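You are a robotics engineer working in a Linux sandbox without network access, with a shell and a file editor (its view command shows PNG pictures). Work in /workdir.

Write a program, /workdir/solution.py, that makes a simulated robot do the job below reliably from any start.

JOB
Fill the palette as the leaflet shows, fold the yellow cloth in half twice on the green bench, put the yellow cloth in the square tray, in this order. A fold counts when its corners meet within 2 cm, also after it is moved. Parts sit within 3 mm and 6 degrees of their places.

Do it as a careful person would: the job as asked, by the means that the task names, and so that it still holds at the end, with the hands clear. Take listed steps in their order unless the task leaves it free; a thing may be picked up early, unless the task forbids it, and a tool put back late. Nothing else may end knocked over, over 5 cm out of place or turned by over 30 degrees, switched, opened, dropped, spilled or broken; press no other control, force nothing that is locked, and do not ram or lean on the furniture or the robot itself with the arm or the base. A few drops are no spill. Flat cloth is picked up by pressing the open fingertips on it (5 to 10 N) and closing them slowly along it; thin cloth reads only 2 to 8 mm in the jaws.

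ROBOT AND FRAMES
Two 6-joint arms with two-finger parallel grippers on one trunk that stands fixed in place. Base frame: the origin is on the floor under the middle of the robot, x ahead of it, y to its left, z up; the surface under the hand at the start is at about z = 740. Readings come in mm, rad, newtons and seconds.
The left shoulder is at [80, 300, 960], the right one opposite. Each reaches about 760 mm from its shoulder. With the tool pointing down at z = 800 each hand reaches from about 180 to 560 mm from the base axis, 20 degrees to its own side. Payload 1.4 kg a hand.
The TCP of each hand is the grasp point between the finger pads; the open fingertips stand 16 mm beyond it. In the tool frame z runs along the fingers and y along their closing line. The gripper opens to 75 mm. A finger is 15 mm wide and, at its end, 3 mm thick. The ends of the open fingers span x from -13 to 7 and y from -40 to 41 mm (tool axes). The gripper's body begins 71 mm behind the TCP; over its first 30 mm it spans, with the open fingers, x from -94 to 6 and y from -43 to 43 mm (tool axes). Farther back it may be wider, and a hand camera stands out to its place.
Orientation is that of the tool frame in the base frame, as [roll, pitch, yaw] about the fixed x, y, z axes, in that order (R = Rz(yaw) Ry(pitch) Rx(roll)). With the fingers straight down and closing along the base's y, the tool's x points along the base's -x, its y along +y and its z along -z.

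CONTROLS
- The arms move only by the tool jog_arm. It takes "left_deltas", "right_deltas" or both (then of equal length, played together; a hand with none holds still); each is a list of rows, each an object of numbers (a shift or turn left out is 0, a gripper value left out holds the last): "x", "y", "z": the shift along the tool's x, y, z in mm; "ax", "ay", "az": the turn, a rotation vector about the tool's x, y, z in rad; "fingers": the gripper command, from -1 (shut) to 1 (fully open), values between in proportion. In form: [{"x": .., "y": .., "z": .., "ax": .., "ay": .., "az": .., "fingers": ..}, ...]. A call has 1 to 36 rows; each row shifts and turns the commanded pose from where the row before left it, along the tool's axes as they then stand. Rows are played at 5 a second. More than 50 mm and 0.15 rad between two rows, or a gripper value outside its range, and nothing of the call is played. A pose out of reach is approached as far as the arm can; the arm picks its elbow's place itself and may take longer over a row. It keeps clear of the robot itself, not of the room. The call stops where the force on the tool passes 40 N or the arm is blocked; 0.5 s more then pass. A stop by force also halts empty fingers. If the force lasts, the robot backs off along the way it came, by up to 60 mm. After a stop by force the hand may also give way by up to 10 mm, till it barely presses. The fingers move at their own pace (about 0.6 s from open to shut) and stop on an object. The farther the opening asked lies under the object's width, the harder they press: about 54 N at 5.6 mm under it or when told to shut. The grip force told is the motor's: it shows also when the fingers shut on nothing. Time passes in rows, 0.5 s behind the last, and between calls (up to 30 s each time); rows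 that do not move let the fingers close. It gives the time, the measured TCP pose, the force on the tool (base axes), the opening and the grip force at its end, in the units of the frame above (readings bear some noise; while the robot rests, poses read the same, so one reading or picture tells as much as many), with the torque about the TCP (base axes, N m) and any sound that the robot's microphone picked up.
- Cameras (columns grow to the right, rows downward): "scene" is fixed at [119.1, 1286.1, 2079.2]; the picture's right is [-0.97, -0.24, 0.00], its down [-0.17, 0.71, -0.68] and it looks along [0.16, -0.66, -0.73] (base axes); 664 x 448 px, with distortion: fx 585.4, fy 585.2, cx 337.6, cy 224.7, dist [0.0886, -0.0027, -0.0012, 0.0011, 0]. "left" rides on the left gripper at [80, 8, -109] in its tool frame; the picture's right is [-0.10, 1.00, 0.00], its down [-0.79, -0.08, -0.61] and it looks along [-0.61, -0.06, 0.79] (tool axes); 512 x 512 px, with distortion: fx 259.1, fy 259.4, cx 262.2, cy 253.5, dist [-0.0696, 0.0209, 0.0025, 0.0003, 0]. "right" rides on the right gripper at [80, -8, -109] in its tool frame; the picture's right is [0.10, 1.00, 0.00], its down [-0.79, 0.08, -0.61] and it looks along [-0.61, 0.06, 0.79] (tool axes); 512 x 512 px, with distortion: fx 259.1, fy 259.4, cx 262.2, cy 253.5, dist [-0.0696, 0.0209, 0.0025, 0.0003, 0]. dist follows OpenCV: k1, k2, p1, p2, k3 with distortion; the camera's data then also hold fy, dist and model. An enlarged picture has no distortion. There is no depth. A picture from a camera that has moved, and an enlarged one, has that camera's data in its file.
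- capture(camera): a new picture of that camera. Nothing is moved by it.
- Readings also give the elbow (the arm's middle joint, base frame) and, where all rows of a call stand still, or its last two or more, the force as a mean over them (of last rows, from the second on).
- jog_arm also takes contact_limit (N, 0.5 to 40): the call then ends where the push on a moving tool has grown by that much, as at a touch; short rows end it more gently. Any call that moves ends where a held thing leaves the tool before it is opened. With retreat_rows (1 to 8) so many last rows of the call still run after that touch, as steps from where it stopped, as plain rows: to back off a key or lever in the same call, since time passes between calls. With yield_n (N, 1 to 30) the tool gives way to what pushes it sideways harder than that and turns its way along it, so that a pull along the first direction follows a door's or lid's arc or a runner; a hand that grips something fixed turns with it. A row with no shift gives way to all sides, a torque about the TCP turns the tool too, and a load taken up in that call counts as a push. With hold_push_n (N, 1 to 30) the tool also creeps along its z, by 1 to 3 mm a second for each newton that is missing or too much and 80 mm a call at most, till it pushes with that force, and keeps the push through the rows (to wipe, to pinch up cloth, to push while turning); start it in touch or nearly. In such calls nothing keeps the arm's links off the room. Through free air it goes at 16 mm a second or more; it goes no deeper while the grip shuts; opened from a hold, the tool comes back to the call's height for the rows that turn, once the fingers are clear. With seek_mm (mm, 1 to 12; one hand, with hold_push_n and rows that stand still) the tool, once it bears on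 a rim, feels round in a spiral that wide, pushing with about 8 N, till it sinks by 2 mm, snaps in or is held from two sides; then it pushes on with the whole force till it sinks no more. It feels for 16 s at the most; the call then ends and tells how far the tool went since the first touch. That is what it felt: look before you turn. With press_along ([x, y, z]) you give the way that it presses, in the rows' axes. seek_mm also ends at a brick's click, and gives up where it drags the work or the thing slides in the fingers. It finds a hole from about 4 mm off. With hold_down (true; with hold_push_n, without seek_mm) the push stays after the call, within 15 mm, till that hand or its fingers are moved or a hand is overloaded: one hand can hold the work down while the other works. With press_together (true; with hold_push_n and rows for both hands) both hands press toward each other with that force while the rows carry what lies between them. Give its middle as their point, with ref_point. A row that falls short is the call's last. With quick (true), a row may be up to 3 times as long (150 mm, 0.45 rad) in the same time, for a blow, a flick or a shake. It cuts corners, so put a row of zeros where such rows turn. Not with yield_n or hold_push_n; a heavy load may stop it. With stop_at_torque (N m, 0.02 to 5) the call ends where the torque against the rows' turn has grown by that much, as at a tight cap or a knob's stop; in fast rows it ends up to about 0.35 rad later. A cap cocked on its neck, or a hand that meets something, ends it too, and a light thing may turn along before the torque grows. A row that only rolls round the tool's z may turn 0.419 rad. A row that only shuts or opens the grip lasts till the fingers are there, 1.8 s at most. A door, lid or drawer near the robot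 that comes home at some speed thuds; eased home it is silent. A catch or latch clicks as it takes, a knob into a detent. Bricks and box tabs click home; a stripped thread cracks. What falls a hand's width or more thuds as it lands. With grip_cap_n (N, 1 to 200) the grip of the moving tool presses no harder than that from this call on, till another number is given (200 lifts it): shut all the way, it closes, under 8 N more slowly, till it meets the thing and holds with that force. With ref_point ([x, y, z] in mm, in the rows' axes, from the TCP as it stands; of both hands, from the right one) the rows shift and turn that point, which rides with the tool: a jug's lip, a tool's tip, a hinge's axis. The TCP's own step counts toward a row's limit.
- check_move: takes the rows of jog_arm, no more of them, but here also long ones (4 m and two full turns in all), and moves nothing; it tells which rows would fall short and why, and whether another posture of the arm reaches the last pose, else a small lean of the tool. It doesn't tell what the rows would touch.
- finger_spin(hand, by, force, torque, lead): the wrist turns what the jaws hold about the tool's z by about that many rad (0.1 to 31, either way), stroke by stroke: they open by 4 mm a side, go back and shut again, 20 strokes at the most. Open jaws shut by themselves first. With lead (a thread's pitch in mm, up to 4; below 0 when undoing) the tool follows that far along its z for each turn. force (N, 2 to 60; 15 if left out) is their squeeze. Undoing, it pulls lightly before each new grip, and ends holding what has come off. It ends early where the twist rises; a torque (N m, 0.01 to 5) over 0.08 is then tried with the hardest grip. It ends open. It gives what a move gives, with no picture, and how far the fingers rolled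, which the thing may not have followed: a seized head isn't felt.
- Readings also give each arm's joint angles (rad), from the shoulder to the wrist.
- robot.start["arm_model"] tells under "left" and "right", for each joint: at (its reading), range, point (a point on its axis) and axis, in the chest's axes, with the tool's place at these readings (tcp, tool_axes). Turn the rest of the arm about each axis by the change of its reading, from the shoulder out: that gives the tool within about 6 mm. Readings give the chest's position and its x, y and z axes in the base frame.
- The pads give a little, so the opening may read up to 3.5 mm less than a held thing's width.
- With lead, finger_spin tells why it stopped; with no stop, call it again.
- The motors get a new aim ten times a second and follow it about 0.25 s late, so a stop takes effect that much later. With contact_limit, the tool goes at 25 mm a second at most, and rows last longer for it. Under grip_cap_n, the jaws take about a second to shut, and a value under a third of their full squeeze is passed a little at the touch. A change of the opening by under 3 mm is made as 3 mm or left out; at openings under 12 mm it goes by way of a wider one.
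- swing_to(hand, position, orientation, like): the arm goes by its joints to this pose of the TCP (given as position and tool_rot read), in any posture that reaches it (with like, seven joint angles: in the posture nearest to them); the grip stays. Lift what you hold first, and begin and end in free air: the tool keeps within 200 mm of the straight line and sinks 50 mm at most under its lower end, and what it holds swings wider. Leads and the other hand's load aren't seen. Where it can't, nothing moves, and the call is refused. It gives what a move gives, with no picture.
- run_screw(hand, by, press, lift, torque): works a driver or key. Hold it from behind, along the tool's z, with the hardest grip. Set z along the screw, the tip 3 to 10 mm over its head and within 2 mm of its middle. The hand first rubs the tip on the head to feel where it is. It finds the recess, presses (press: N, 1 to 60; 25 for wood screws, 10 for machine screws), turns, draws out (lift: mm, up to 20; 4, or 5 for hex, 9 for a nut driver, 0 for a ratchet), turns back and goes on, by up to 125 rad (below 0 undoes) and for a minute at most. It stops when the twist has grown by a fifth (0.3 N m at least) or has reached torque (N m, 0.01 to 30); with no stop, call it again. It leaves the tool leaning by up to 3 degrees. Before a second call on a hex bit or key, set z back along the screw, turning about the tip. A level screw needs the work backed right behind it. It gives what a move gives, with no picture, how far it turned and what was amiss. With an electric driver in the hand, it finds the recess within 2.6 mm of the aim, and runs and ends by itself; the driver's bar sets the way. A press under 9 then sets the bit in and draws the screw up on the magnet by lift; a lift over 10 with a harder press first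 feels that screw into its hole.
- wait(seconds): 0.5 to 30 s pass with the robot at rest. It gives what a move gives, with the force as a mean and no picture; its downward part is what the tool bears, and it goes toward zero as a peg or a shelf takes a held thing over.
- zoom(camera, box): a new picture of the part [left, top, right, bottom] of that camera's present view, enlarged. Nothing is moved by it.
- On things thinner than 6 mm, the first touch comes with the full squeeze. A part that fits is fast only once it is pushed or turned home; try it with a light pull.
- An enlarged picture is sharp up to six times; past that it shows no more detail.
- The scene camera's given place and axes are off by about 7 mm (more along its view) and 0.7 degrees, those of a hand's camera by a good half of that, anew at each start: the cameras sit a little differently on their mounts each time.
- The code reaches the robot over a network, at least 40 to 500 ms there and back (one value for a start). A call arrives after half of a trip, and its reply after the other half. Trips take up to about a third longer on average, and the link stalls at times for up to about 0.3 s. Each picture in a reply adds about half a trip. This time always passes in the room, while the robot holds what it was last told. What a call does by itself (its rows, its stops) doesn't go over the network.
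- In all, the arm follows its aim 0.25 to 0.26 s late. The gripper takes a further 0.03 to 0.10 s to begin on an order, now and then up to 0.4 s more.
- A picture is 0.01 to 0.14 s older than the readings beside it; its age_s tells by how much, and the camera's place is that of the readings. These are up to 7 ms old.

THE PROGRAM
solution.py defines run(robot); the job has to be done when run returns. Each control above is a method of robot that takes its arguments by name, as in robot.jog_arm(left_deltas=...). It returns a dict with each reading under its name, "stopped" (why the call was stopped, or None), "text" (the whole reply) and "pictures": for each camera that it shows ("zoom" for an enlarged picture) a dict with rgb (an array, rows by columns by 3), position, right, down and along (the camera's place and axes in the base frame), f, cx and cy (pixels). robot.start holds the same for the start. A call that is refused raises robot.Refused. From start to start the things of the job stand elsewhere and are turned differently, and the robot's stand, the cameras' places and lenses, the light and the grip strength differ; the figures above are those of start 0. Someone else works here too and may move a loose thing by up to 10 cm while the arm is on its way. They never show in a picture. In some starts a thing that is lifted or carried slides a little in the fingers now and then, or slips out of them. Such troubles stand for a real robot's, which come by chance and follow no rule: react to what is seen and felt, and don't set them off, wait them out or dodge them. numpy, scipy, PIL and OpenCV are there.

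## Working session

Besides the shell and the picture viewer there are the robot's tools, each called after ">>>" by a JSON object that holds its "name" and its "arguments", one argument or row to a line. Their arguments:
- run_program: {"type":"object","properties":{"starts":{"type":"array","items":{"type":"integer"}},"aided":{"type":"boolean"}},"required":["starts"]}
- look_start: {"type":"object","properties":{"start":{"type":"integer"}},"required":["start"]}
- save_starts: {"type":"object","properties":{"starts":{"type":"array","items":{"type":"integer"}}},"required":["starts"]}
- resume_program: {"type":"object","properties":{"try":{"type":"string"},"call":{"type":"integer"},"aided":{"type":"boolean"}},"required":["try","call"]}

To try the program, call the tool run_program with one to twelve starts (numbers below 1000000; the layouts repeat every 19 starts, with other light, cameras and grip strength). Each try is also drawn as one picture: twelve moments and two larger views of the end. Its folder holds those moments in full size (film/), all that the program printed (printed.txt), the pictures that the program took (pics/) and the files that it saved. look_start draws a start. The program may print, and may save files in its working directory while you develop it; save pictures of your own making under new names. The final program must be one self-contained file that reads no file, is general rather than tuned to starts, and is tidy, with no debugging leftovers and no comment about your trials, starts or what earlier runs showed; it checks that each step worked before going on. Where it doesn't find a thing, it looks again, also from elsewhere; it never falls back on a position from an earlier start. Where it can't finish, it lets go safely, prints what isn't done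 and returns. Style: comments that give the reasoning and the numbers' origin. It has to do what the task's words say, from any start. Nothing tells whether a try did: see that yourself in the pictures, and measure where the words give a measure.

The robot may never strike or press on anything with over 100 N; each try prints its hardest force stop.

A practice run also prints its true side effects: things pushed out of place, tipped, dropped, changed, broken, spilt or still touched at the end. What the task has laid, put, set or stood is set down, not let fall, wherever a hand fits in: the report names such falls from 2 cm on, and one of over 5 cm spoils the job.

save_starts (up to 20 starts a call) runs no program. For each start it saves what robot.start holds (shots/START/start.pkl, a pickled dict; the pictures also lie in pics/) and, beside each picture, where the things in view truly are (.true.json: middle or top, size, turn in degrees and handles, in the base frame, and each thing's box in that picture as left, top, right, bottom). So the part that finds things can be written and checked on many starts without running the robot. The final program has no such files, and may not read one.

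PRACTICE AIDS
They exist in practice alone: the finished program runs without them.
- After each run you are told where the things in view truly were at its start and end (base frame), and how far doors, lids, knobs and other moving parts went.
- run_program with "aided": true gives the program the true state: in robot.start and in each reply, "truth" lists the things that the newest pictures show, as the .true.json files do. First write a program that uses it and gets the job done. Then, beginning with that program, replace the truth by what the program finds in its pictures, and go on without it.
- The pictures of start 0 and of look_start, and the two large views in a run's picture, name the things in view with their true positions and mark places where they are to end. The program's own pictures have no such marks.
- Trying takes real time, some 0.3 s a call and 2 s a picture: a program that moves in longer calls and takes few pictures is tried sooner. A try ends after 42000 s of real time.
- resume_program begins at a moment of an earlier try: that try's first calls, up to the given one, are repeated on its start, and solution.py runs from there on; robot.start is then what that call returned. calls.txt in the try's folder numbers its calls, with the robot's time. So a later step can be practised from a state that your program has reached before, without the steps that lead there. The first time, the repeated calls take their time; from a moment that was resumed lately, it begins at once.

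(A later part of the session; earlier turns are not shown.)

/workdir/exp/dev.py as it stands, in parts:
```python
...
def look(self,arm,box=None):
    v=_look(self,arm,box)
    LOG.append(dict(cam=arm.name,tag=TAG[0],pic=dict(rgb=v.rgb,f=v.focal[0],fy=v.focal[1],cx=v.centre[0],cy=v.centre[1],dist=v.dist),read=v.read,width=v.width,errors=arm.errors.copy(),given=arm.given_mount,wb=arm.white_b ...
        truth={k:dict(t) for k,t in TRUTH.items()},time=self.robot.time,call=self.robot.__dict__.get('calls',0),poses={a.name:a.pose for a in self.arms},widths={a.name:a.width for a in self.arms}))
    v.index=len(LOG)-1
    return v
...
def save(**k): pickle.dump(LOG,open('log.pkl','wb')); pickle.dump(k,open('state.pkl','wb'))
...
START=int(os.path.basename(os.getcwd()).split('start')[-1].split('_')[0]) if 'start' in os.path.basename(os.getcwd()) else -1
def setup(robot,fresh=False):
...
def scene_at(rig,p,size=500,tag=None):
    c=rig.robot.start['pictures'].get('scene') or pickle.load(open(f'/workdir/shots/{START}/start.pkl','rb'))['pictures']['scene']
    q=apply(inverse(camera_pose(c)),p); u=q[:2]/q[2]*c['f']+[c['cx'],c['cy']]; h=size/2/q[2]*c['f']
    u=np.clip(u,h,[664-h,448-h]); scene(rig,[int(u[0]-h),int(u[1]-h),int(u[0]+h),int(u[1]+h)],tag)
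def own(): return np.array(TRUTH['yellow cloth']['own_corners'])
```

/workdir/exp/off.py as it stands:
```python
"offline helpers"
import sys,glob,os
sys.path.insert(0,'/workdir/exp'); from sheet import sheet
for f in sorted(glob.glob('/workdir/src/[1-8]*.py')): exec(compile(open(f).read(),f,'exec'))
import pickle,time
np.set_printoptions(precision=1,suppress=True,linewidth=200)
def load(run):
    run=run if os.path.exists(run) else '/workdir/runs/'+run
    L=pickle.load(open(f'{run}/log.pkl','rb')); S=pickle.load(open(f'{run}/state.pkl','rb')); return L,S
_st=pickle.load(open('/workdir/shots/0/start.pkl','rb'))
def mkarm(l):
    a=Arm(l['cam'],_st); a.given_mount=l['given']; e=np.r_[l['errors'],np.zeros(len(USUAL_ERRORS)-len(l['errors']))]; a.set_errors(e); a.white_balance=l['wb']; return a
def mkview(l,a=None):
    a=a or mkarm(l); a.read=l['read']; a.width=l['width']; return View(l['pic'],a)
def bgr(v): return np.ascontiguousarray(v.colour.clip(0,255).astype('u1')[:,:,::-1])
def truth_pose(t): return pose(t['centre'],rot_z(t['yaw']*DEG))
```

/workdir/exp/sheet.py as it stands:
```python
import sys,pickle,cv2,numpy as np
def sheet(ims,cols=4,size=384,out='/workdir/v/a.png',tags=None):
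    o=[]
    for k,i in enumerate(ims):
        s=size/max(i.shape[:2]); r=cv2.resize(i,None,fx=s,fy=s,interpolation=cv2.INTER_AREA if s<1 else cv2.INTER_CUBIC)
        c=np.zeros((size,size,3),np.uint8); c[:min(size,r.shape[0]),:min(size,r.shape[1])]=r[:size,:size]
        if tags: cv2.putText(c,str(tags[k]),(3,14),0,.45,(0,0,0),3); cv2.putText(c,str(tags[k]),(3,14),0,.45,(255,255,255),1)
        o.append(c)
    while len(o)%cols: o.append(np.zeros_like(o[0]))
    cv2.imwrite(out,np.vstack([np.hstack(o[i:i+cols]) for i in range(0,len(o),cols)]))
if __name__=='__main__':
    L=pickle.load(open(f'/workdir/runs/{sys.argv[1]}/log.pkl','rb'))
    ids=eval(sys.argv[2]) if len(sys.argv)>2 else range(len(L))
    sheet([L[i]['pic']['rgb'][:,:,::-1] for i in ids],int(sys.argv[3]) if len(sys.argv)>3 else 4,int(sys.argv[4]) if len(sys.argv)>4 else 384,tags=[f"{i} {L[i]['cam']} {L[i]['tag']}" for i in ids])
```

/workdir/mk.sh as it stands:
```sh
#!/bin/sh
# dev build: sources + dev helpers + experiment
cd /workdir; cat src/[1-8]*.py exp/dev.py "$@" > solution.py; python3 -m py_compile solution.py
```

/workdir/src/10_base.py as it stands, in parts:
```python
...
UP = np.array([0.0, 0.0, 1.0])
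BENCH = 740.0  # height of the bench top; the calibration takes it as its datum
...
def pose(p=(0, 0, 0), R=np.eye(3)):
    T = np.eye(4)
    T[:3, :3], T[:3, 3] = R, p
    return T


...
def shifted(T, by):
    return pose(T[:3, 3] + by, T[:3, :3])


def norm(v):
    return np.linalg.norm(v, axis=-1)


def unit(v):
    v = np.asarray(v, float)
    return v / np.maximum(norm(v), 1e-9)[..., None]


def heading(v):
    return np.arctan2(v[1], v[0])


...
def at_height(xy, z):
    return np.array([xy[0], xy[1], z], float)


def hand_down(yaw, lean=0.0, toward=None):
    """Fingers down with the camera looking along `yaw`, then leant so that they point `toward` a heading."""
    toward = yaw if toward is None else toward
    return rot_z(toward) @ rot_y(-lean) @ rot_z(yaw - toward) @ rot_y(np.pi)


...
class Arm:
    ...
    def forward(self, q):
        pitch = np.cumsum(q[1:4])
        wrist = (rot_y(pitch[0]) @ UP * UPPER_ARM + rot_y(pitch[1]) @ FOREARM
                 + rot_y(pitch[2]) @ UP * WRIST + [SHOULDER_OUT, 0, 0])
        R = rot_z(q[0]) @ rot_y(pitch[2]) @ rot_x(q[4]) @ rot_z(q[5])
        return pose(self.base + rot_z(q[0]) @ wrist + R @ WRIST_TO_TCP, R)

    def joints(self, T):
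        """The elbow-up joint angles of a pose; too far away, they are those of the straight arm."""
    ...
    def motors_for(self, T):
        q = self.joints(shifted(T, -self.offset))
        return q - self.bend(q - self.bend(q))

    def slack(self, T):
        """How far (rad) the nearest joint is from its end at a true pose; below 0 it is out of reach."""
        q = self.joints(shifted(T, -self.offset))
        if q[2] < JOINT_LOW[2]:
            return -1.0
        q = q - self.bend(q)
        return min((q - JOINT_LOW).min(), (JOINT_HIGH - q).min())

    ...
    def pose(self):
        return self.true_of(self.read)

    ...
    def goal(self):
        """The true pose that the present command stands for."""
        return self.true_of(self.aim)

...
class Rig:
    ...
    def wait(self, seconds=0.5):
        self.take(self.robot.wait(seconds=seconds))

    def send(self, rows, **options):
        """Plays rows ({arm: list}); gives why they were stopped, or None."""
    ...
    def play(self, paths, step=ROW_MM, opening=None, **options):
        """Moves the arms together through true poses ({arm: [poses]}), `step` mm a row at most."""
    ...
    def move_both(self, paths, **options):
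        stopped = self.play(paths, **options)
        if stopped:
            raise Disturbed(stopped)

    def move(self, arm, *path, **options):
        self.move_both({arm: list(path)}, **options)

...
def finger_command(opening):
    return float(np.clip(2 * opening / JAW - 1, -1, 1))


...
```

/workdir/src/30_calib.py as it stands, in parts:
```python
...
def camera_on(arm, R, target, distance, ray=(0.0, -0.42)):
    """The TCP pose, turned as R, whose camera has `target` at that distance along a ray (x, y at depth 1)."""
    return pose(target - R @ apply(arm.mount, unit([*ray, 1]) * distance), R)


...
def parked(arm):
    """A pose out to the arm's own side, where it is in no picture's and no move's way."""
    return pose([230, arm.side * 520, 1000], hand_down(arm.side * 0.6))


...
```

>>> {"name": "run_program", "arguments": {
  "starts": [4,9,13,0],
  "aided": true
}}

```text
start 4: the program crashed; ended at 107 s after 42 calls; force stops 0; side effects: quay cloth is still touched; picture: runs/010_start4/film.png
truly, at the start (base frame, mm): china palette middle [256.0, 243.0, 748.0], turned -97.0 degrees; yellow paint pan middle [438.0, 207.0, 758.0], turned -149.0 degrees; orange paint pan middle [380.0, 185.0, 758.0], turned -90.0 degrees; red paint pan middle [449.0, 107.0, 749.0], turned -100.0 degrees; purple paint pan middle [349.0, 408.0, 756.0], turned 135.0 degrees; blue paint pan middle [530.0, 308.0, 749.0], turned -5.0 degrees; green paint pan middle [380.0, 311.0, 758.0], turned 0.0 degrees; brown paint pan middle [406.0, 375.0, 758.0], turned 38.0 degrees; black paint pan middle [384.0, 113.0, 749.0], turned -75.0 degrees; yellow cloth middle [333.0, -68.0, 763.0], its own corners [[260.0, -47.0, 741.0], [304.0, -156.0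, 741.0], [362.0, -157.0, 741.0], [400.0, 37.0, 742.0]], 24% lying open; green bench top [550.0, 200.0, 740.0], turned -90.0 degrees; square tray top [307.0, -304.0, 745.0], turned -88.0 degrees; pan board middle [415.0, 280.0, 744.0], turned -90.0 degrees; square tray middle [307.0, -304.0, 755.0], turned -88.0 degrees
truly, at the end (base frame, mm): china palette middle [256.0, 243.0, 748.0], turned -97.0 degrees; yellow paint pan middle [438.0, 207.0, 758.0], turned -149.0 degrees; orange paint pan middle [380.0, 185.0, 758.0], turned -90.0 degrees; red paint pan middle [449.0, 107.0, 749.0], turned -100.0 degrees; purple paint pan middle [349.0, 408.0, 756.0], turned 135.0 degrees; blue paint pan middle [530.0, 308.0, 749.0], turned -5.0 degrees; green paint pan middle [380.0, 311.0, 758.0], turned 0.0 degrees; brown paint pan middle [406.0, 375.0, 758.0], turned 38.0 degrees; black paint pan middle [384.0, 113.0, 749.0], turned -75.0 degrees; yellow cloth middle [335.0, -76.0, 765.0], its own corners [[260.0, -48.0, 741.0], [304.0, -156.0, 741.0], [355.0, -165.0, 786.0], [402.0, 36.0, 746.0]], 26% lying open; green bench top [550.0, 200.0, 740.0], turned -90.0 degrees; square tray top [307.0, -304.0, 745.0], turned -88.0 degrees; square tray middle [307.0, -304.0, 755.0], turned -88.0 degrees; pan board middle [415.0, 280.0, 744.0], turned -90.0 degrees
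cal 234 89.7 33 [2.3 1.  8. ] [0.9800000190734863, 1.0, 1.0]
[[260.0, -47.0, 741.0], [304.0, -156.0, 741.0], [362.0, -157.0, 741.0], [400.0, 37.0, 742.0]]
pre [ 0.9  0.4 10. ] [-0.9 -0.1  1. ]
pinch None [ 1.4  5.1 -3.1] [-1.  -0.6  8.4] 2.0 39
real 317 107.2
Traceback (most recent call last):
  File "solution.py", line 779, in run
    rig.move(R,shifted(R.goal,UP*60),step=15); print('lift',R.pose[:3,3]-R.goal[:3,3],R.force,R.width); rig.look(R,[160,130,360,330]); print((own()-R.pose[:3,3]).round().tolist())
    ~~~~~~~~^^^^^^^^^^^^^^^^^^^^^^^^^^^^^^^^^
  File "solution.py", line 280, in move
    self.move_both({arm: list(path)}, **options)
    ~~~~~~~~~~~~~~^^^^^^^^^^^^^^^^^^^^^^^^^^^^^^
  File "solution.py", line 277, in move_both
    raise Disturbed(stopped)
<run_path>.Disturbed: the hand fell short

start 9: the program crashed; ended at 89 s after 33 calls; force stops 0; side effects: none; picture: runs/010_start9/film.png
truly, at the start (base frame, mm): china palette middle [354.0, 339.0, 748.0], turned -90.0 degrees; yellow paint pan middle [645.0, 393.0, 749.0], turned -19.0 degrees; orange paint pan middle [433.0, 200.0, 749.0], turned -57.0 degrees; red paint pan middle [541.0, 381.0, 758.0], turned -19.0 degrees; purple paint pan middle [480.0, 474.0, 758.0], turned -90.0 degrees; blue paint pan middle [550.0, 285.0, 758.0], turned -90.0 degrees; green paint pan middle [502.0, 204.0, 749.0], turned -137.0 degrees; brown paint pan middle [569.0, 480.0, 758.0], turned -53.0 degrees; black paint pan middle [480.0, 348.0, 758.0], turned -90.0 degrees; yellow cloth middle [432.0, 95.0, 759.0], its own corners [[364.0, 108.0, 741.0], [425.0, 18.0, 741.0], [474.0, 13.0, 741.0], [548.0, 186.0, 743.0]], 24% lying open; green bench top [650.0, 300.0, 740.0], turned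 -90.0 degrees; square tray top [395.0, -236.0, 745.0], turned -99.0 degrees; pan board middle [515.0, 380.0, 744.0], turned -90.0 degrees; square tray middle [395.0, -236.0, 755.0], turned -99.0 degrees
truly, at the end (base frame, mm): china palette middle [354.0, 339.0, 748.0], turned -90.0 degrees; yellow paint pan middle [645.0, 393.0, 749.0], turned -19.0 degrees; orange paint pan middle [433.0, 200.0, 749.0], turned -57.0 degrees; red paint pan middle [541.0, 381.0, 758.0], turned -19.0 degrees; purple paint pan middle [480.0, 474.0, 758.0], turned -90.0 degrees; blue paint pan middle [550.0, 285.0, 758.0], turned -90.0 degrees; green paint pan middle [502.0, 204.0, 749.0], turned -137.0 degrees; brown paint pan middle [569.0, 480.0, 758.0], turned -53.0 degrees; black paint pan middle [480.0, 348.0, 758.0], turned -90.0 degrees; yellow cloth middle [432.0, 95.0, 759.0], its own corners [[364.0, 108.0, 741.0], [425.0, 18.0, 741.0], [474.0, 13.0, 741.0], [548.0, 186.0, 743.0]], 24% lying open; green bench top [650.0, 300.0, 740.0], turned -90.0 degrees; square tray top [395.0, -236.0, 745.0], turned -99.0 degrees; pan board middle [515.0, 380.0, 744.0], turned -90.0 degrees; square tray middle [395.0, -236.0, 755.0], turned -99.0 degrees
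cal 234 88.5 33 [1.8 2.4 7.8] [1.149999976158142, 1.0, 0.9300000071525574]
real 234 88.5
Traceback (most recent call last):
  File "solution.py", line 768, in run
    TAG[0]='cloth'; rig.move(R,pose([380,-20,1000],hand_down(0.6,0.15))); rig.look(R)
                    ~~~~~~~~^^^^^^^^^^^^^^^^^^^^^^^^^^^^^^^^^^^^^^^^^^^^
  File "solution.py", line 280, in move
    self.move_both({arm: list(path)}, **options)
    ~~~~~~~~~~~~~~^^^^^^^^^^^^^^^^^^^^^^^^^^^^^^
  File "solution.py", line 275, in move_both
    stopped = self.play(paths, **options)
  File "solution.py", line 243, in play
    raise Disturbed("a pose is out of reach")
<run_path>.Disturbed: a pose is out of reach

start 13: the program crashed; ended at 76 s after 33 calls; force stops 0; side effects: none; picture: runs/010_start13/film.png
truly, at the start (base frame, mm): china palette middle [255.0, 420.0, 748.0], turned -90.0 degrees; yellow paint pan middle [546.0, 397.0, 749.0], turned -39.0 degrees; orange paint pan middle [370.0, 258.0, 749.0], turned -64.0 degrees; red paint pan middle [481.0, 353.0, 758.0], turned 84.0 degrees; purple paint pan middle [380.0, 524.0, 758.0], turned -90.0 degrees; blue paint pan middle [437.0, 274.0, 749.0], turned 174.0 degrees; green paint pan middle [389.0, 447.0, 758.0], turned 32.0 degrees; brown paint pan middle [450.0, 524.0, 758.0], turned -90.0 degrees; black paint pan middle [306.0, 261.0, 749.0], turned 117.0 degrees; yellow cloth middle [414.0, 134.0, 762.0], its own corners [[350.0, 165.0, 741.0], [386.0, 59.0, 741.0], [440.0, 40.0, 741.0], [502.0, 245.0, 741.0]], 27% lying open; green bench top [550.0, 350.0, 740.0], turned -90.0 degrees; square tray top [283.0, -150.0, 745.0], turned -87.0 degrees; square tray middle [283.0, -150.0, 755.0], turned -87.0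 degrees; pan board middle [415.0, 430.0, 744.0], turned -90.0 degrees
truly, at the end (base frame, mm): china palette middle [255.0, 420.0, 748.0], turned -90.0 degrees; yellow paint pan middle [546.0, 397.0, 749.0], turned -39.0 degrees; orange paint pan middle [370.0, 258.0, 749.0], turned -64.0 degrees; red paint pan middle [481.0, 353.0, 758.0], turned 84.0 degrees; purple paint pan middle [380.0, 524.0, 758.0], turned -90.0 degrees; blue paint pan middle [437.0, 274.0, 749.0], turned 174.0 degrees; green paint pan middle [389.0, 447.0, 758.0], turned 32.0 degrees; brown paint pan middle [450.0, 524.0, 758.0], turned -90.0 degrees; black paint pan middle [306.0, 261.0, 749.0], turned 117.0 degrees; yellow cloth middle [414.0, 134.0, 762.0], its own corners [[350.0, 165.0, 741.0], [386.0, 59.0, 741.0], [440.0, 40.0, 741.0], [502.0, 245.0, 741.0]], 27% lying open; green bench top [550.0, 350.0, 740.0], turned -90.0 degrees; square tray top [283.0, -150.0, 745.0], turned -87.0 degrees; square tray middle [283.0, -150.0, 755.0], turned -87.0 degrees; pan board middle [415.0, 430.0, 744.0], turned -90.0 degrees
cal 191 70.2 31 [-1.1  1.6  8.1] [1.059999942779541, 1.0, 1.0]
[[350.0, 165.0, 741.0], [386.0, 59.0, 741.0], [440.0, 40.0, 741.0], [502.0, 245.0, 741.0]]
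real 206 76.2
Traceback (most recent call last):
  File "solution.py", line 774, in run
    rig.move(R,pose(p+UP*90,hand_down(yaw)),opening=45); rig.look(R,[160,130,360,330])
    ~~~~~~~~^^^^^^^^^^^^^^^^^^^^^^^^^^^^^^^^^^^^^^^^^^^
  File "solution.py", line 280, in move
    self.move_both({arm: list(path)}, **options)
    ~~~~~~~~~~~~~~^^^^^^^^^^^^^^^^^^^^^^^^^^^^^^
  File "solution.py", line 275, in move_both
    stopped = self.play(paths, **options)
  File "solution.py", line 243, in play
    raise Disturbed("a pose is out of reach")
<run_path>.Disturbed: a pose is out of reach

start 0: the program crashed; ended at 90 s after 33 calls; force stops 0; side effects: none; picture: runs/010_start0/film.png
truly, at the start (base frame, mm): china palette middle [254.0, 324.0, 748.0], turned -87.0 degrees; yellow paint pan middle [501.0, 333.0, 749.0], turned 176.0 degrees; orange paint pan middle [309.0, 170.0, 749.0], turned 100.0 degrees; red paint pan middle [450.0, 298.0, 758.0], turned 0.0 degrees; purple paint pan middle [443.0, 368.0, 758.0], turned 105.0 degrees; blue paint pan middle [463.0, 200.0, 755.0], turned -171.0 degrees; green paint pan middle [395.0, 299.0, 758.0], turned 86.0 degrees; brown paint pan middle [467.0, 443.0, 758.0], turned 19.0 degrees; black paint pan middle [366.0, 158.0, 749.0], turned -22.0 degrees; yellow cloth middle [393.0, 13.0, 759.0], its own corners [[321.0, 6.0, 741.0], [405.0, -57.0, 741.0], [456.0, -59.0, 741.0], [457.0, 156.0, 741.0]], 27% lying open; green bench top [550.0, 250.0, 740.0], turned -90.0 degrees; square tray top [305.0, -291.0, 745.0], turned -82.0 degrees; pan board middle [415.0, 330.0, 744.0], turned -90.0 degrees; square tray middle [305.0, -291.0, 755.0], turned -82.0 degrees
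truly, at the end (base frame, mm): china palette middle [254.0, 324.0, 748.0], turned -87.0 degrees; yellow paint pan middle [501.0, 333.0, 749.0], turned 176.0 degrees; orange paint pan middle [309.0, 170.0, 749.0], turned 100.0 degrees; red paint pan middle [450.0, 298.0, 758.0], turned 0.0 degrees; purple paint pan middle [443.0, 368.0, 758.0], turned 105.0 degrees; blue paint pan middle [463.0, 200.0, 755.0], turned -171.0 degrees; green paint pan middle [395.0, 299.0, 758.0], turned 86.0 degrees; brown paint pan middle [467.0, 443.0, 758.0], turned 19.0 degrees; black paint pan middle [366.0, 158.0, 749.0], turned -22.0 degrees; yellow cloth middle [393.0, 13.0, 759.0], its own corners [[321.0, 6.0, 741.0], [405.0, -57.0, 741.0], [456.0, -59.0, 741.0], [457.0, 156.0, 741.0]], 27% lying open; green bench top [550.0, 250.0, 740.0], turned -90.0 degrees; square tray top [305.0, -291.0, 745.0], turned -82.0 degrees; square tray middle [305.0, -291.0, 755.0], turned -82.0 degrees; pan board middle [415.0, 330.0, 744.0], turned -90.0 degrees
cal 232 90.3 33 [0.6 1.6 8. ] [1.0700000524520874, 1.0, 0.9900000095367432]
real 232 90.3
Traceback (most recent call last):
  File "solution.py", line 768, in run
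    TAG[0]='cloth'; rig.move(R,pose([380,-20,1000],hand_down(0.6,0.15))); rig.look(R)
                    ~~~~~~~~^^^^^^^^^^^^^^^^^^^^^^^^^^^^^^^^^^^^^^^^^^^^
  File "solution.py", line 280, in move
    self.move_both({arm: list(path)}, **options)
    ~~~~~~~~~~~~~~^^^^^^^^^^^^^^^^^^^^^^^^^^^^^^
  File "solution.py", line 275, in move_both
    stopped = self.play(paths, **options)
  File "solution.py", line 243, in play
    raise Disturbed("a pose is out of reach")
<run_path>.Disturbed: a pose is out of reach
```

```bash
cd /workdir; ls cal; tail -8 runs/010_start4/calls.txt | cut -c1-700; python3 exp/sheet.py 010_start4 "[-4,-3,-2,-1]" 4 400; ls runs/010_start4 runs/010_start4/film
```

```text
0.pkl
13.pkl
4.pkl
9.pkl
35 96.0 s capture
36 97.9 s jog_arm
37 98.1 s zoom
38 99.9 s jog_arm
39 100.1 s zoom
40 105.5 s jog_arm
41 105.7 s zoom
42 107.2 s jog_arm
runs/010_start4:
cal.pkl
calls.txt
film
film.png
log.pkl
pics
printed.txt
solution.py
state.pkl

runs/010_start4/film:
00_0s.png
01_10s.png
02_25s.png
03_30s.png
04_38s.png
05_46s.png
06_69s.png
07_76s.png
08_81s.png
09_90s.png
10_105s.png
11_107s.png
```

View /workdir/v/a.png

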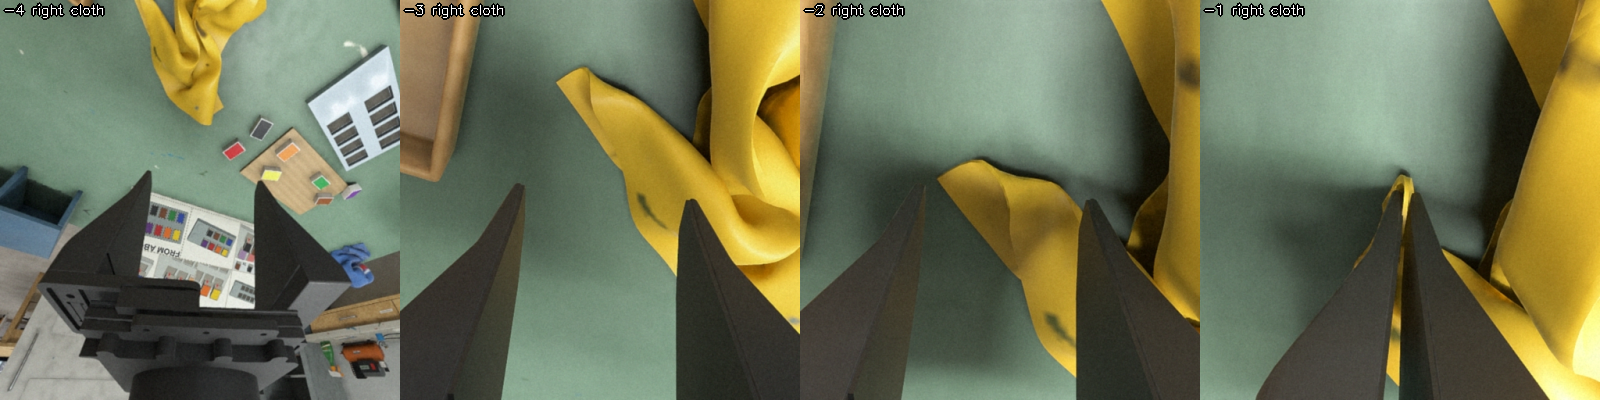

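```bash
cd /workdir; cat >> exp/dev.py <<'E'
def run(robot):
    t0=time.time(); rig=None
    try:
        rig,pal=setup(robot); main(rig,pal)
    except Exception as e:
        tb=traceback.extract_tb(e.__traceback__); print('EXC',repr(e)[:150],[(f.name,f.lineno) for f in tb][1:])
    finally:
        save(**STATE); print('real',round(time.time()-t0),rig and rig.robot.time)
STATE={}
def note(*a): print(*a,file=open('notes.txt','a'))
E
cat > exp/e6.py <<'E'
def stance(arm,p,yaws,leans=np.arange(-.5,.8,.1),margin=.1):
    c=[(abs(l)+.2*abs(arm.joints(T)[5]),i,T) for i,(y,l) in enumerate([(y,l) for y in yaws for l in leans]) for T in [pose(p,hand_down(y,l))] if arm.slack(T)>margin and arm.slack(shifted(T,UP*60))>.02]
    return min(c)[2] if c else None
def main(rig,pal):
    L,R=rig.arms; robot=rig.robot; TAG[0]='cloth'
    rig.move_both({a:[parked(a)] for a in rig.arms})
    C=own(); mid=np.array(TRUTH['yellow cloth']['centre'])
    if START in (9,13):
        D=STATE['stiff']=[]
        for a,p,yaw,lean in ((L,[230,100,0],-.8,0),(L,[250,0,0],-1,0),(R,[560,-100,0],0.4,.4),(R,[200,0,0],1.2,0)):
            if START==13 and a is L and p[1]==0: p=[250,50,0]
            if START==13 and p==[200,0,0]: p=[230,60,0]
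            T=pose(at_height(p,BENCH+16),hand_down(yaw,lean))
            if a.slack(shifted(T,UP*150))<0.02: note('skip',p); continue
            rig.move(a,shifted(T,UP*150)); rig.move(a,shifted(T,UP*8),step=25)
            for dz in (4,0,-4,-8,-12,-16,-8,0,8):
                rig.play({a:[shifted(T,UP*dz)]}); a.aim=a.forward(a.motors_for(shifted(T,UP*dz)))
                D.append((a.name,dz,a.aim,a.read,a.force,a.pose,np.array(robot.last[a.name+'_ft_torque'])))
            rig.move(a,shifted(T,UP*150),parked(a))
    flat=[c for c in C if c[2]<745]; c=min(flat,key=lambda c:c[1])
    d=unit(at_height(mid-c,0)); yaw=heading(d)-np.pi/2
    T=stance(R,at_height(c+d*20,BENCH+16),[yaw,yaw+np.pi]); Z=[160,130,360,330]
    rig.move(R,shifted(T,UP*60),opening=45)
    rig.move(R,shifted(T,UP*8),step=20); rig.move(R,shifted(T,-UP*10),step=5); note('pre',R.pose[:3,3]-T[:3,3],R.force); rig.look(R,Z)
    rig.send({R:[{'fingers':finger_command(w)} for w in np.linspace(45,0,8)]}); R.opening=0
    note('pinch',R.pose[:3,3]-T[:3,3],R.force,R.width); rig.look(R,Z)
    rig.move(R,shifted(T,UP*60),step=15); note('lift',R.pose[:3,3]-R.goal[:3,3],R.force,R.width); rig.look(R,Z); note((own()-R.pose[:3,3]).round().tolist())
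    t1=time.time(); s1=robot.time
    top=pose([400,-40,1170],hand_down(0.7,1.3))
    rig.move(R,pose([400,-40,950],hand_down(.7,.6)),top,step=25); rig.wait(2); note('top',R.width,round(time.time()-t1),robot.time-s1); rig.look(R)
    scene_at(rig,np.array([400,-40,950]),600); C=own(); note((C-R.pose[:3,3]).round().tolist(),norm(C-np.roll(C,1,0)))
    rig.move(L,camera_on(L,hand_down(-1.3,1.3),np.array([400,-40,950]),420,(0,-.5))); rig.look(L)
E
./mk.sh exp/e6.py
```

```text
(no output)
```

>>> {"name": "run_program", "arguments": {
  "starts": [4,9,13],
  "aided": true
}}

```text
start 4: the program ran to its end; ended at 32 s after 15 calls; force stops 0; side effects: quay cloth is still touched; picture: runs/011_start4/film.png
truly, at the start (base frame, mm): china palette middle [256.0, 243.0, 748.0], turned -97.0 degrees; yellow paint pan middle [438.0, 207.0, 758.0], turned -149.0 degrees; orange paint pan middle [380.0, 185.0, 758.0], turned -90.0 degrees; red paint pan middle [449.0, 107.0, 749.0], turned -100.0 degrees; purple paint pan middle [349.0, 408.0, 756.0], turned 135.0 degrees; blue paint pan middle [530.0, 308.0, 749.0], turned -5.0 degrees; green paint pan middle [380.0, 311.0, 758.0], turned 0.0 degrees; brown paint pan middle [406.0, 375.0, 758.0], turned 38.0 degrees; black paint pan middle [384.0, 113.0, 749.0], turned -75.0 degrees; yellow cloth middle [333.0, -68.0, 763.0], its own corners [[260.0, -47.0, 741.0], [304.0, -156.0, 741.0], [362.0, -157.0, 741.0], [400.0, 37.0, 742.0]], 24% lying open; green bench top [550.0, 200.0, 740.0], turned -90.0 degrees; square tray top [307.0, -304.0, 745.0], turned -88.0 degrees; pan board middle [415.0, 280.0, 744.0], turned -90.0 degrees; square tray middle [307.0, -304.0, 755.0], turned -88.0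 degrees
truly, at the end (base frame, mm): china palette middle [256.0, 243.0, 748.0], turned -97.0 degrees; yellow paint pan middle [438.0, 207.0, 758.0], turned -149.0 degrees; orange paint pan middle [380.0, 185.0, 758.0], turned -90.0 degrees; red paint pan middle [449.0, 107.0, 749.0], turned -100.0 degrees; purple paint pan middle [349.0, 408.0, 756.0], turned 135.0 degrees; blue paint pan middle [530.0, 308.0, 749.0], turned -5.0 degrees; green paint pan middle [380.0, 311.0, 758.0], turned 0.0 degrees; brown paint pan middle [406.0, 375.0, 758.0], turned 38.0 degrees; black paint pan middle [384.0, 113.0, 749.0], turned -75.0 degrees; yellow cloth middle [410.0, -17.0, 1016.0], its own corners [[395.0, 17.0, 813.0], [483.0, -61.0, 936.0], [409.0, -31.0, 1160.0], [388.0, 16.0, 981.0]], 11% lying open; square tray top [307.0, -304.0, 745.0], turned -88.0 degrees; pan board middle [415.0, 280.0, 744.0], turned -90.0 degrees; palette leaflet middle [724.0, 217.0, 873.0], turned -77.0 degrees
real 212 31.3

start 9: the program ran to its end; ended at 57 s after 39 calls; force stops 0; side effects: none; picture: runs/011_start9/film.png
truly, at the start (base frame, mm): china palette middle [354.0, 339.0, 748.0], turned -90.0 degrees; yellow paint pan middle [645.0, 393.0, 749.0], turned -19.0 degrees; orange paint pan middle [433.0, 200.0, 749.0], turned -57.0 degrees; red paint pan middle [541.0, 381.0, 758.0], turned -19.0 degrees; purple paint pan middle [480.0, 474.0, 758.0], turned -90.0 degrees; blue paint pan middle [550.0, 285.0, 758.0], turned -90.0 degrees; green paint pan middle [502.0, 204.0, 749.0], turned -137.0 degrees; brown paint pan middle [569.0, 480.0, 758.0], turned -53.0 degrees; black paint pan middle [480.0, 348.0, 758.0], turned -90.0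 degrees; yellow cloth middle [432.0, 95.0, 759.0], its own corners [[364.0, 108.0, 741.0], [425.0, 18.0, 741.0], [474.0, 13.0, 741.0], [548.0, 186.0, 743.0]], 24% lying open; green bench top [650.0, 300.0, 740.0], turned -90.0 degrees; square tray top [395.0, -236.0, 745.0], turned -99.0 degrees; pan board middle [515.0, 380.0, 744.0], turned -90.0 degrees; square tray middle [395.0, -236.0, 755.0], turned -99.0 degrees
truly, at the end (base frame, mm): china palette middle [354.0, 339.0, 748.0], turned -90.0 degrees; yellow paint pan middle [645.0, 393.0, 749.0], turned -19.0 degrees; orange paint pan middle [433.0, 200.0, 749.0], turned -57.0 degrees; red paint pan middle [541.0, 381.0, 758.0], turned -19.0 degrees; purple paint pan middle [480.0, 474.0, 758.0], turned -90.0 degrees; blue paint pan middle [550.0, 285.0, 758.0], turned -90.0 degrees; green paint pan middle [502.0, 204.0, 749.0], turned -137.0 degrees; brown paint pan middle [569.0, 480.0, 758.0], turned -53.0 degrees; black paint pan middle [480.0, 348.0, 758.0], turned -90.0 degrees; yellow cloth middle [432.0, 95.0, 759.0], its own corners [[364.0, 108.0, 741.0], [425.0, 18.0, 741.0], [474.0, 13.0, 741.0], [548.0, 186.0, 743.0]], 24% lying open; green bench top [650.0, 300.0, 740.0], turned -90.0 degrees; square tray middle [395.0, -236.0, 755.0], turned -99.0 degrees; pan board middle [515.0, 380.0, 744.0], turned -90.0 degrees
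EXC Disturbed('the hand fell short') [('main', 785), ('move', 280), ('move_both', 277)]
real 143 56.9

start 13: the program ran to its end; ended at 18 s after 13 calls; force stops 0; side effects: none; picture: runs/011_start13/film.png
truly, at the start (base frame, mm): china palette middle [255.0, 420.0, 748.0], turned -90.0 degrees; yellow paint pan middle [546.0, 397.0, 749.0], turned -39.0 degrees; orange paint pan middle [370.0, 258.0, 749.0], turned -64.0 degrees; red paint pan middle [481.0, 353.0, 758.0], turned 84.0 degrees; purple paint pan middle [380.0, 524.0, 758.0], turned -90.0 degrees; blue paint pan middle [437.0, 274.0, 749.0], turned 174.0 degrees; green paint pan middle [389.0, 447.0, 758.0], turned 32.0 degrees; brown paint pan middle [450.0, 524.0, 758.0], turned -90.0 degrees; black paint pan middle [306.0, 261.0, 749.0], turned 117.0 degrees; yellow cloth middle [414.0, 134.0, 762.0], its own corners [[350.0, 165.0, 741.0], [386.0, 59.0, 741.0], [440.0, 40.0, 741.0], [502.0, 245.0, 741.0]], 27% lying open; green bench top [550.0, 350.0, 740.0], turned -90.0 degrees; square tray top [283.0, -150.0, 745.0], turned -87.0 degrees; square tray middle [283.0, -150.0, 755.0], turned -87.0 degrees; pan board middle [415.0, 430.0, 744.0], turned -90.0 degrees
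truly, at the end (base frame, mm): china palette middle [255.0, 420.0, 748.0], turned -90.0 degrees; yellow paint pan middle [546.0, 397.0, 749.0], turned -39.0 degrees; orange paint pan middle [370.0, 258.0, 749.0], turned -64.0 degrees; red paint pan middle [481.0, 353.0, 758.0], turned 84.0 degrees; purple paint pan middle [380.0, 524.0, 758.0], turned -90.0 degrees; blue paint pan middle [437.0, 274.0, 749.0], turned 174.0 degrees; green paint pan middle [389.0, 447.0, 758.0], turned 32.0 degrees; brown paint pan middle [450.0, 524.0, 758.0], turned -90.0 degrees; black paint pan middle [306.0, 261.0, 749.0], turned 117.0 degrees; yellow cloth middle [414.0, 134.0, 762.0], its own corners [[350.0, 165.0, 741.0], [386.0, 59.0, 741.0], [440.0, 40.0, 741.0], [502.0, 245.0, 741.0]], 27% lying open; green bench top [550.0, 350.0, 740.0], turned -90.0 degrees; square tray top [283.0, -150.0, 745.0], turned -87.0 degrees; pan board middle [415.0, 430.0, 744.0], turned -90.0 degrees
EXC Disturbed('the hand fell short') [('main', 789), ('move', 280), ('move_both', 277)]
real 39 18.4
```

```bash
cd /workdir; cat runs/011_start4/notes.txt; python3 exp/sheet.py 011_start4 "range(6)" 3 512; cd exp; python3 - <<'E'
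from off import *
for r in ('011_start9','011_start13'):
    L,S=load(r)
    for n,dz,aim,read,F,P,tq in S['stiff']: print(n[0],dz,read[:3,3]-aim[:3,3],F,P[:3,3],(tq*10))
E
tail -3 ../runs/011_start9/calls.txt; sed -n 785p ../solution.py;  sed -n 789p ../solution.py
```

```text
pre [ 1.5  1.4 -2.8] [-1.2 -1.7  5.9]
pinch [ 0.7  4.3 -2.3] [-0.2 -0.6  3.2] 2.5
lift [-3.8  2.6 -2.5] [-2.3 -1.8 -0.5] 2.5
[[-93.0, 88.0, -73.0], [-49.0, -20.0, -73.0], [0.0, 1.0, -14.0], [85.0, 159.0, -51.0]]
top 2.5 67 7.199999999999999
[[-6.0, 60.0, -350.0], [81.0, -20.0, -228.0], [6.0, 11.0, -3.0], [-13.0, 59.0, -182.0]] [168.1 169.9 239.2 186.3]
l 4 [ 0.8 -2.5  3.4] [-0.3  0.6  0.1] [230.8  97.5 763.4] [ 0.2  0.3 -0.1]
l 0 [ 0.6 -1.6  3.3] [-0.8 -0.7  3. ] [230.6  98.4 759.4] [ 0.5 -1.1 -0.1]
l -4 [ 0.7 -1.7  7. ] [-1.3  0.1  6.6] [230.6  98.4 759.1] [ 1.5 -1.4 -0.3]
l -8 [ 0.3 -2.  10.9] [-1.6  0.4  8. ] [230.2  98.1 759. ] [ 2.2 -2.2  0.1]
l -12 [ 0.3 -1.8 14.7] [-1.4  0.   9.8] [230.2  98.3 758.8] [ 2.1 -2.3  0.1]
l -16 [ 0.4 -1.8 18.8] [-1.6  0.3  9.7] [230.3  98.3 758.9] [ 1.9 -2.6  0.1]
l -8 [ 0.7 -1.7 11.2] [-0.8 -0.6  3.4] [230.6  98.4 759.3] [ 1.1 -1.   0. ]
l 0 [-0.9  0.3  5.4] [-0.3 -0.4 -0.9] [229.1 100.3 761.4] [-0.4 -0.1  0.4]
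l 8 [-0.9 -0.3  6.3] [ 0.1  0.9 -0.5] [229.1  99.7 770.3] [-0.1 -0.3  0.1]
l 4 [-0.1 -2.4  7.4] [-1.3  0.2  0.1] [249.9  -2.3 767.4] [0.2 0.2 0. ]
l 0 [-0.2 -2.2  7.1] [ 0.1 -0.3  0.2] [249.8  -2.1 763.1] [ 0.1  0.2 -0.1]
l -4 [-0.2 -2.8  8.4] [-0.5 -0.2  1.8] [249.8  -2.7 760.5] [ 0.1 -0.8  0. ]
l -8 [-0.2 -2.9 12.2] [-0.3  0.   3.5] [249.8  -2.8 760.3] [ 0.3 -1.   0.1]
l -12 [-0.8 -3.1 15.8] [-1.  -0.1  6. ] [249.2  -3.  759.9] [ 1.1 -1.1 -0.3]
l -16 [ 0.  -2.7 20. ] [-1.8  1.7  6.2] [250.   -2.6 760.1] [ 1.1 -1.7 -0.1]
l -8 [-0.2 -2.9 12.5] [-0.4 -0.1  2.1] [249.8  -2.8 760.6] [ 0.7 -0.6 -0.1]
l 0 [-0.1 -0.9  5.4] [ 0.2 -0.9 -2. ] [249.9  -0.9 761.4] [-0.2 -0.5  0.3]
l 8 [-1.3  1.3  3.6] [-0.3 -0.8 -1.7] [248.7   1.3 767.6] [ 0.1 -0.2  0.1]
r 4 [-1.  -0.5  2.2] [-0.4  0.5  1. ] [ 559.  -100.5  762.2] [ 0.4  0.2 -0.2]
r 0 [-0.  -0.3  3.1] [-0.1 -0.4  0.3] [ 560.  -100.3  759.1] [-0.3  0.  -0.3]
r -4 [-0.2 -0.8  5.6] [-1.4 -0.7  2. ] [ 559.8 -100.8  757.6] [-1.2 -0.5 -0.4]
r -8 [-0.1 -0.3  9.4] [-2.3 -0.8  2.6] [ 559.9 -100.3  757.5] [-0.5 -0.5 -0.3]
r -12 [ 0.1 -0.8 13.1] [-3.1 -1.   5.4] [ 560.1 -100.8  757.2] [-1.9 -0.5 -0.8]
r -16 [ 0.3 -0.5 16.9] [-3.3 -0.5  5.7] [ 560.3 -100.5  756.9] [-2.4 -0.6 -1.3]
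r -8 [ 0.6 -1.1  9.9] [2.2 1.6 2.5] [ 560.6 -101.1  758. ] [-1.8  0.3 -1.5]
r 0 [-0.3  0.8  2.2] [1.4 1.2 0.1] [559.7 -99.2 758.3] [-0.6 -0.2  0. ]
r 8 [-1.8 -0.5 -5.4] [ 0.2  0.4 -0.8] [ 558.2 -100.5  758.7] [ 0.1 -0.4 -0.3]
l 4 [ 0.6 -1.7  0.7] [0.9 0.2 0.8] [230.6  98.3 760.7] [-0.1  0.  -0.4]
l 0 [ 1.1 -1.4  4. ] [-0.4 -0.4 -0.7] [231.1  98.7 760. ] [ 0.3 -0.1 -0.1]
l -4 [ 1.1 -1.4  8. ] [0.3 0.2 0.2] [231.1  98.7 760. ] [ 0.3 -0.2 -0.1]
l -8 [ 1.1 -1.4 12. ] [-0.4  0.3  0.9] [231.1  98.7 760. ] [ 0.  -0.3  0.1]
l -12 [ 1.1 -1.4 15.8] [0.  0.1 1.4] [231.1  98.7 759.9] [-0.4  0.4  0.6]
l -16 [ 1.  -1.3 19.8] [ 0.3 -0.2  1. ] [231.   98.8 759.9] [0.1 0.1 0.1]
l -8 [-0.8  0.9 16.6] [ 0.1 -0.3 -0.4] [229.2 100.9 764.7] [ 0.1  0.3 -0.4]
l 0 [-1.7  0.8 16.6] [ 1.   0.2 -0.9] [228.3 100.9 772.7] [-0.3 -0.1  0. ]
l 8 [-0.2  1.  17. ] [-0.8 -0.4 -1.6] [229.7 101.  781.1] [-0.5  0.   0.5]
37 52.4 s jog_arm
38 55.9 s jog_arm
39 56.9 s jog_arm
            rig.move(a,shifted(T,UP*150)); rig.move(a,shifted(T,UP*8),step=25)
            rig.move(a,shifted(T,UP*150),parked(a))
```

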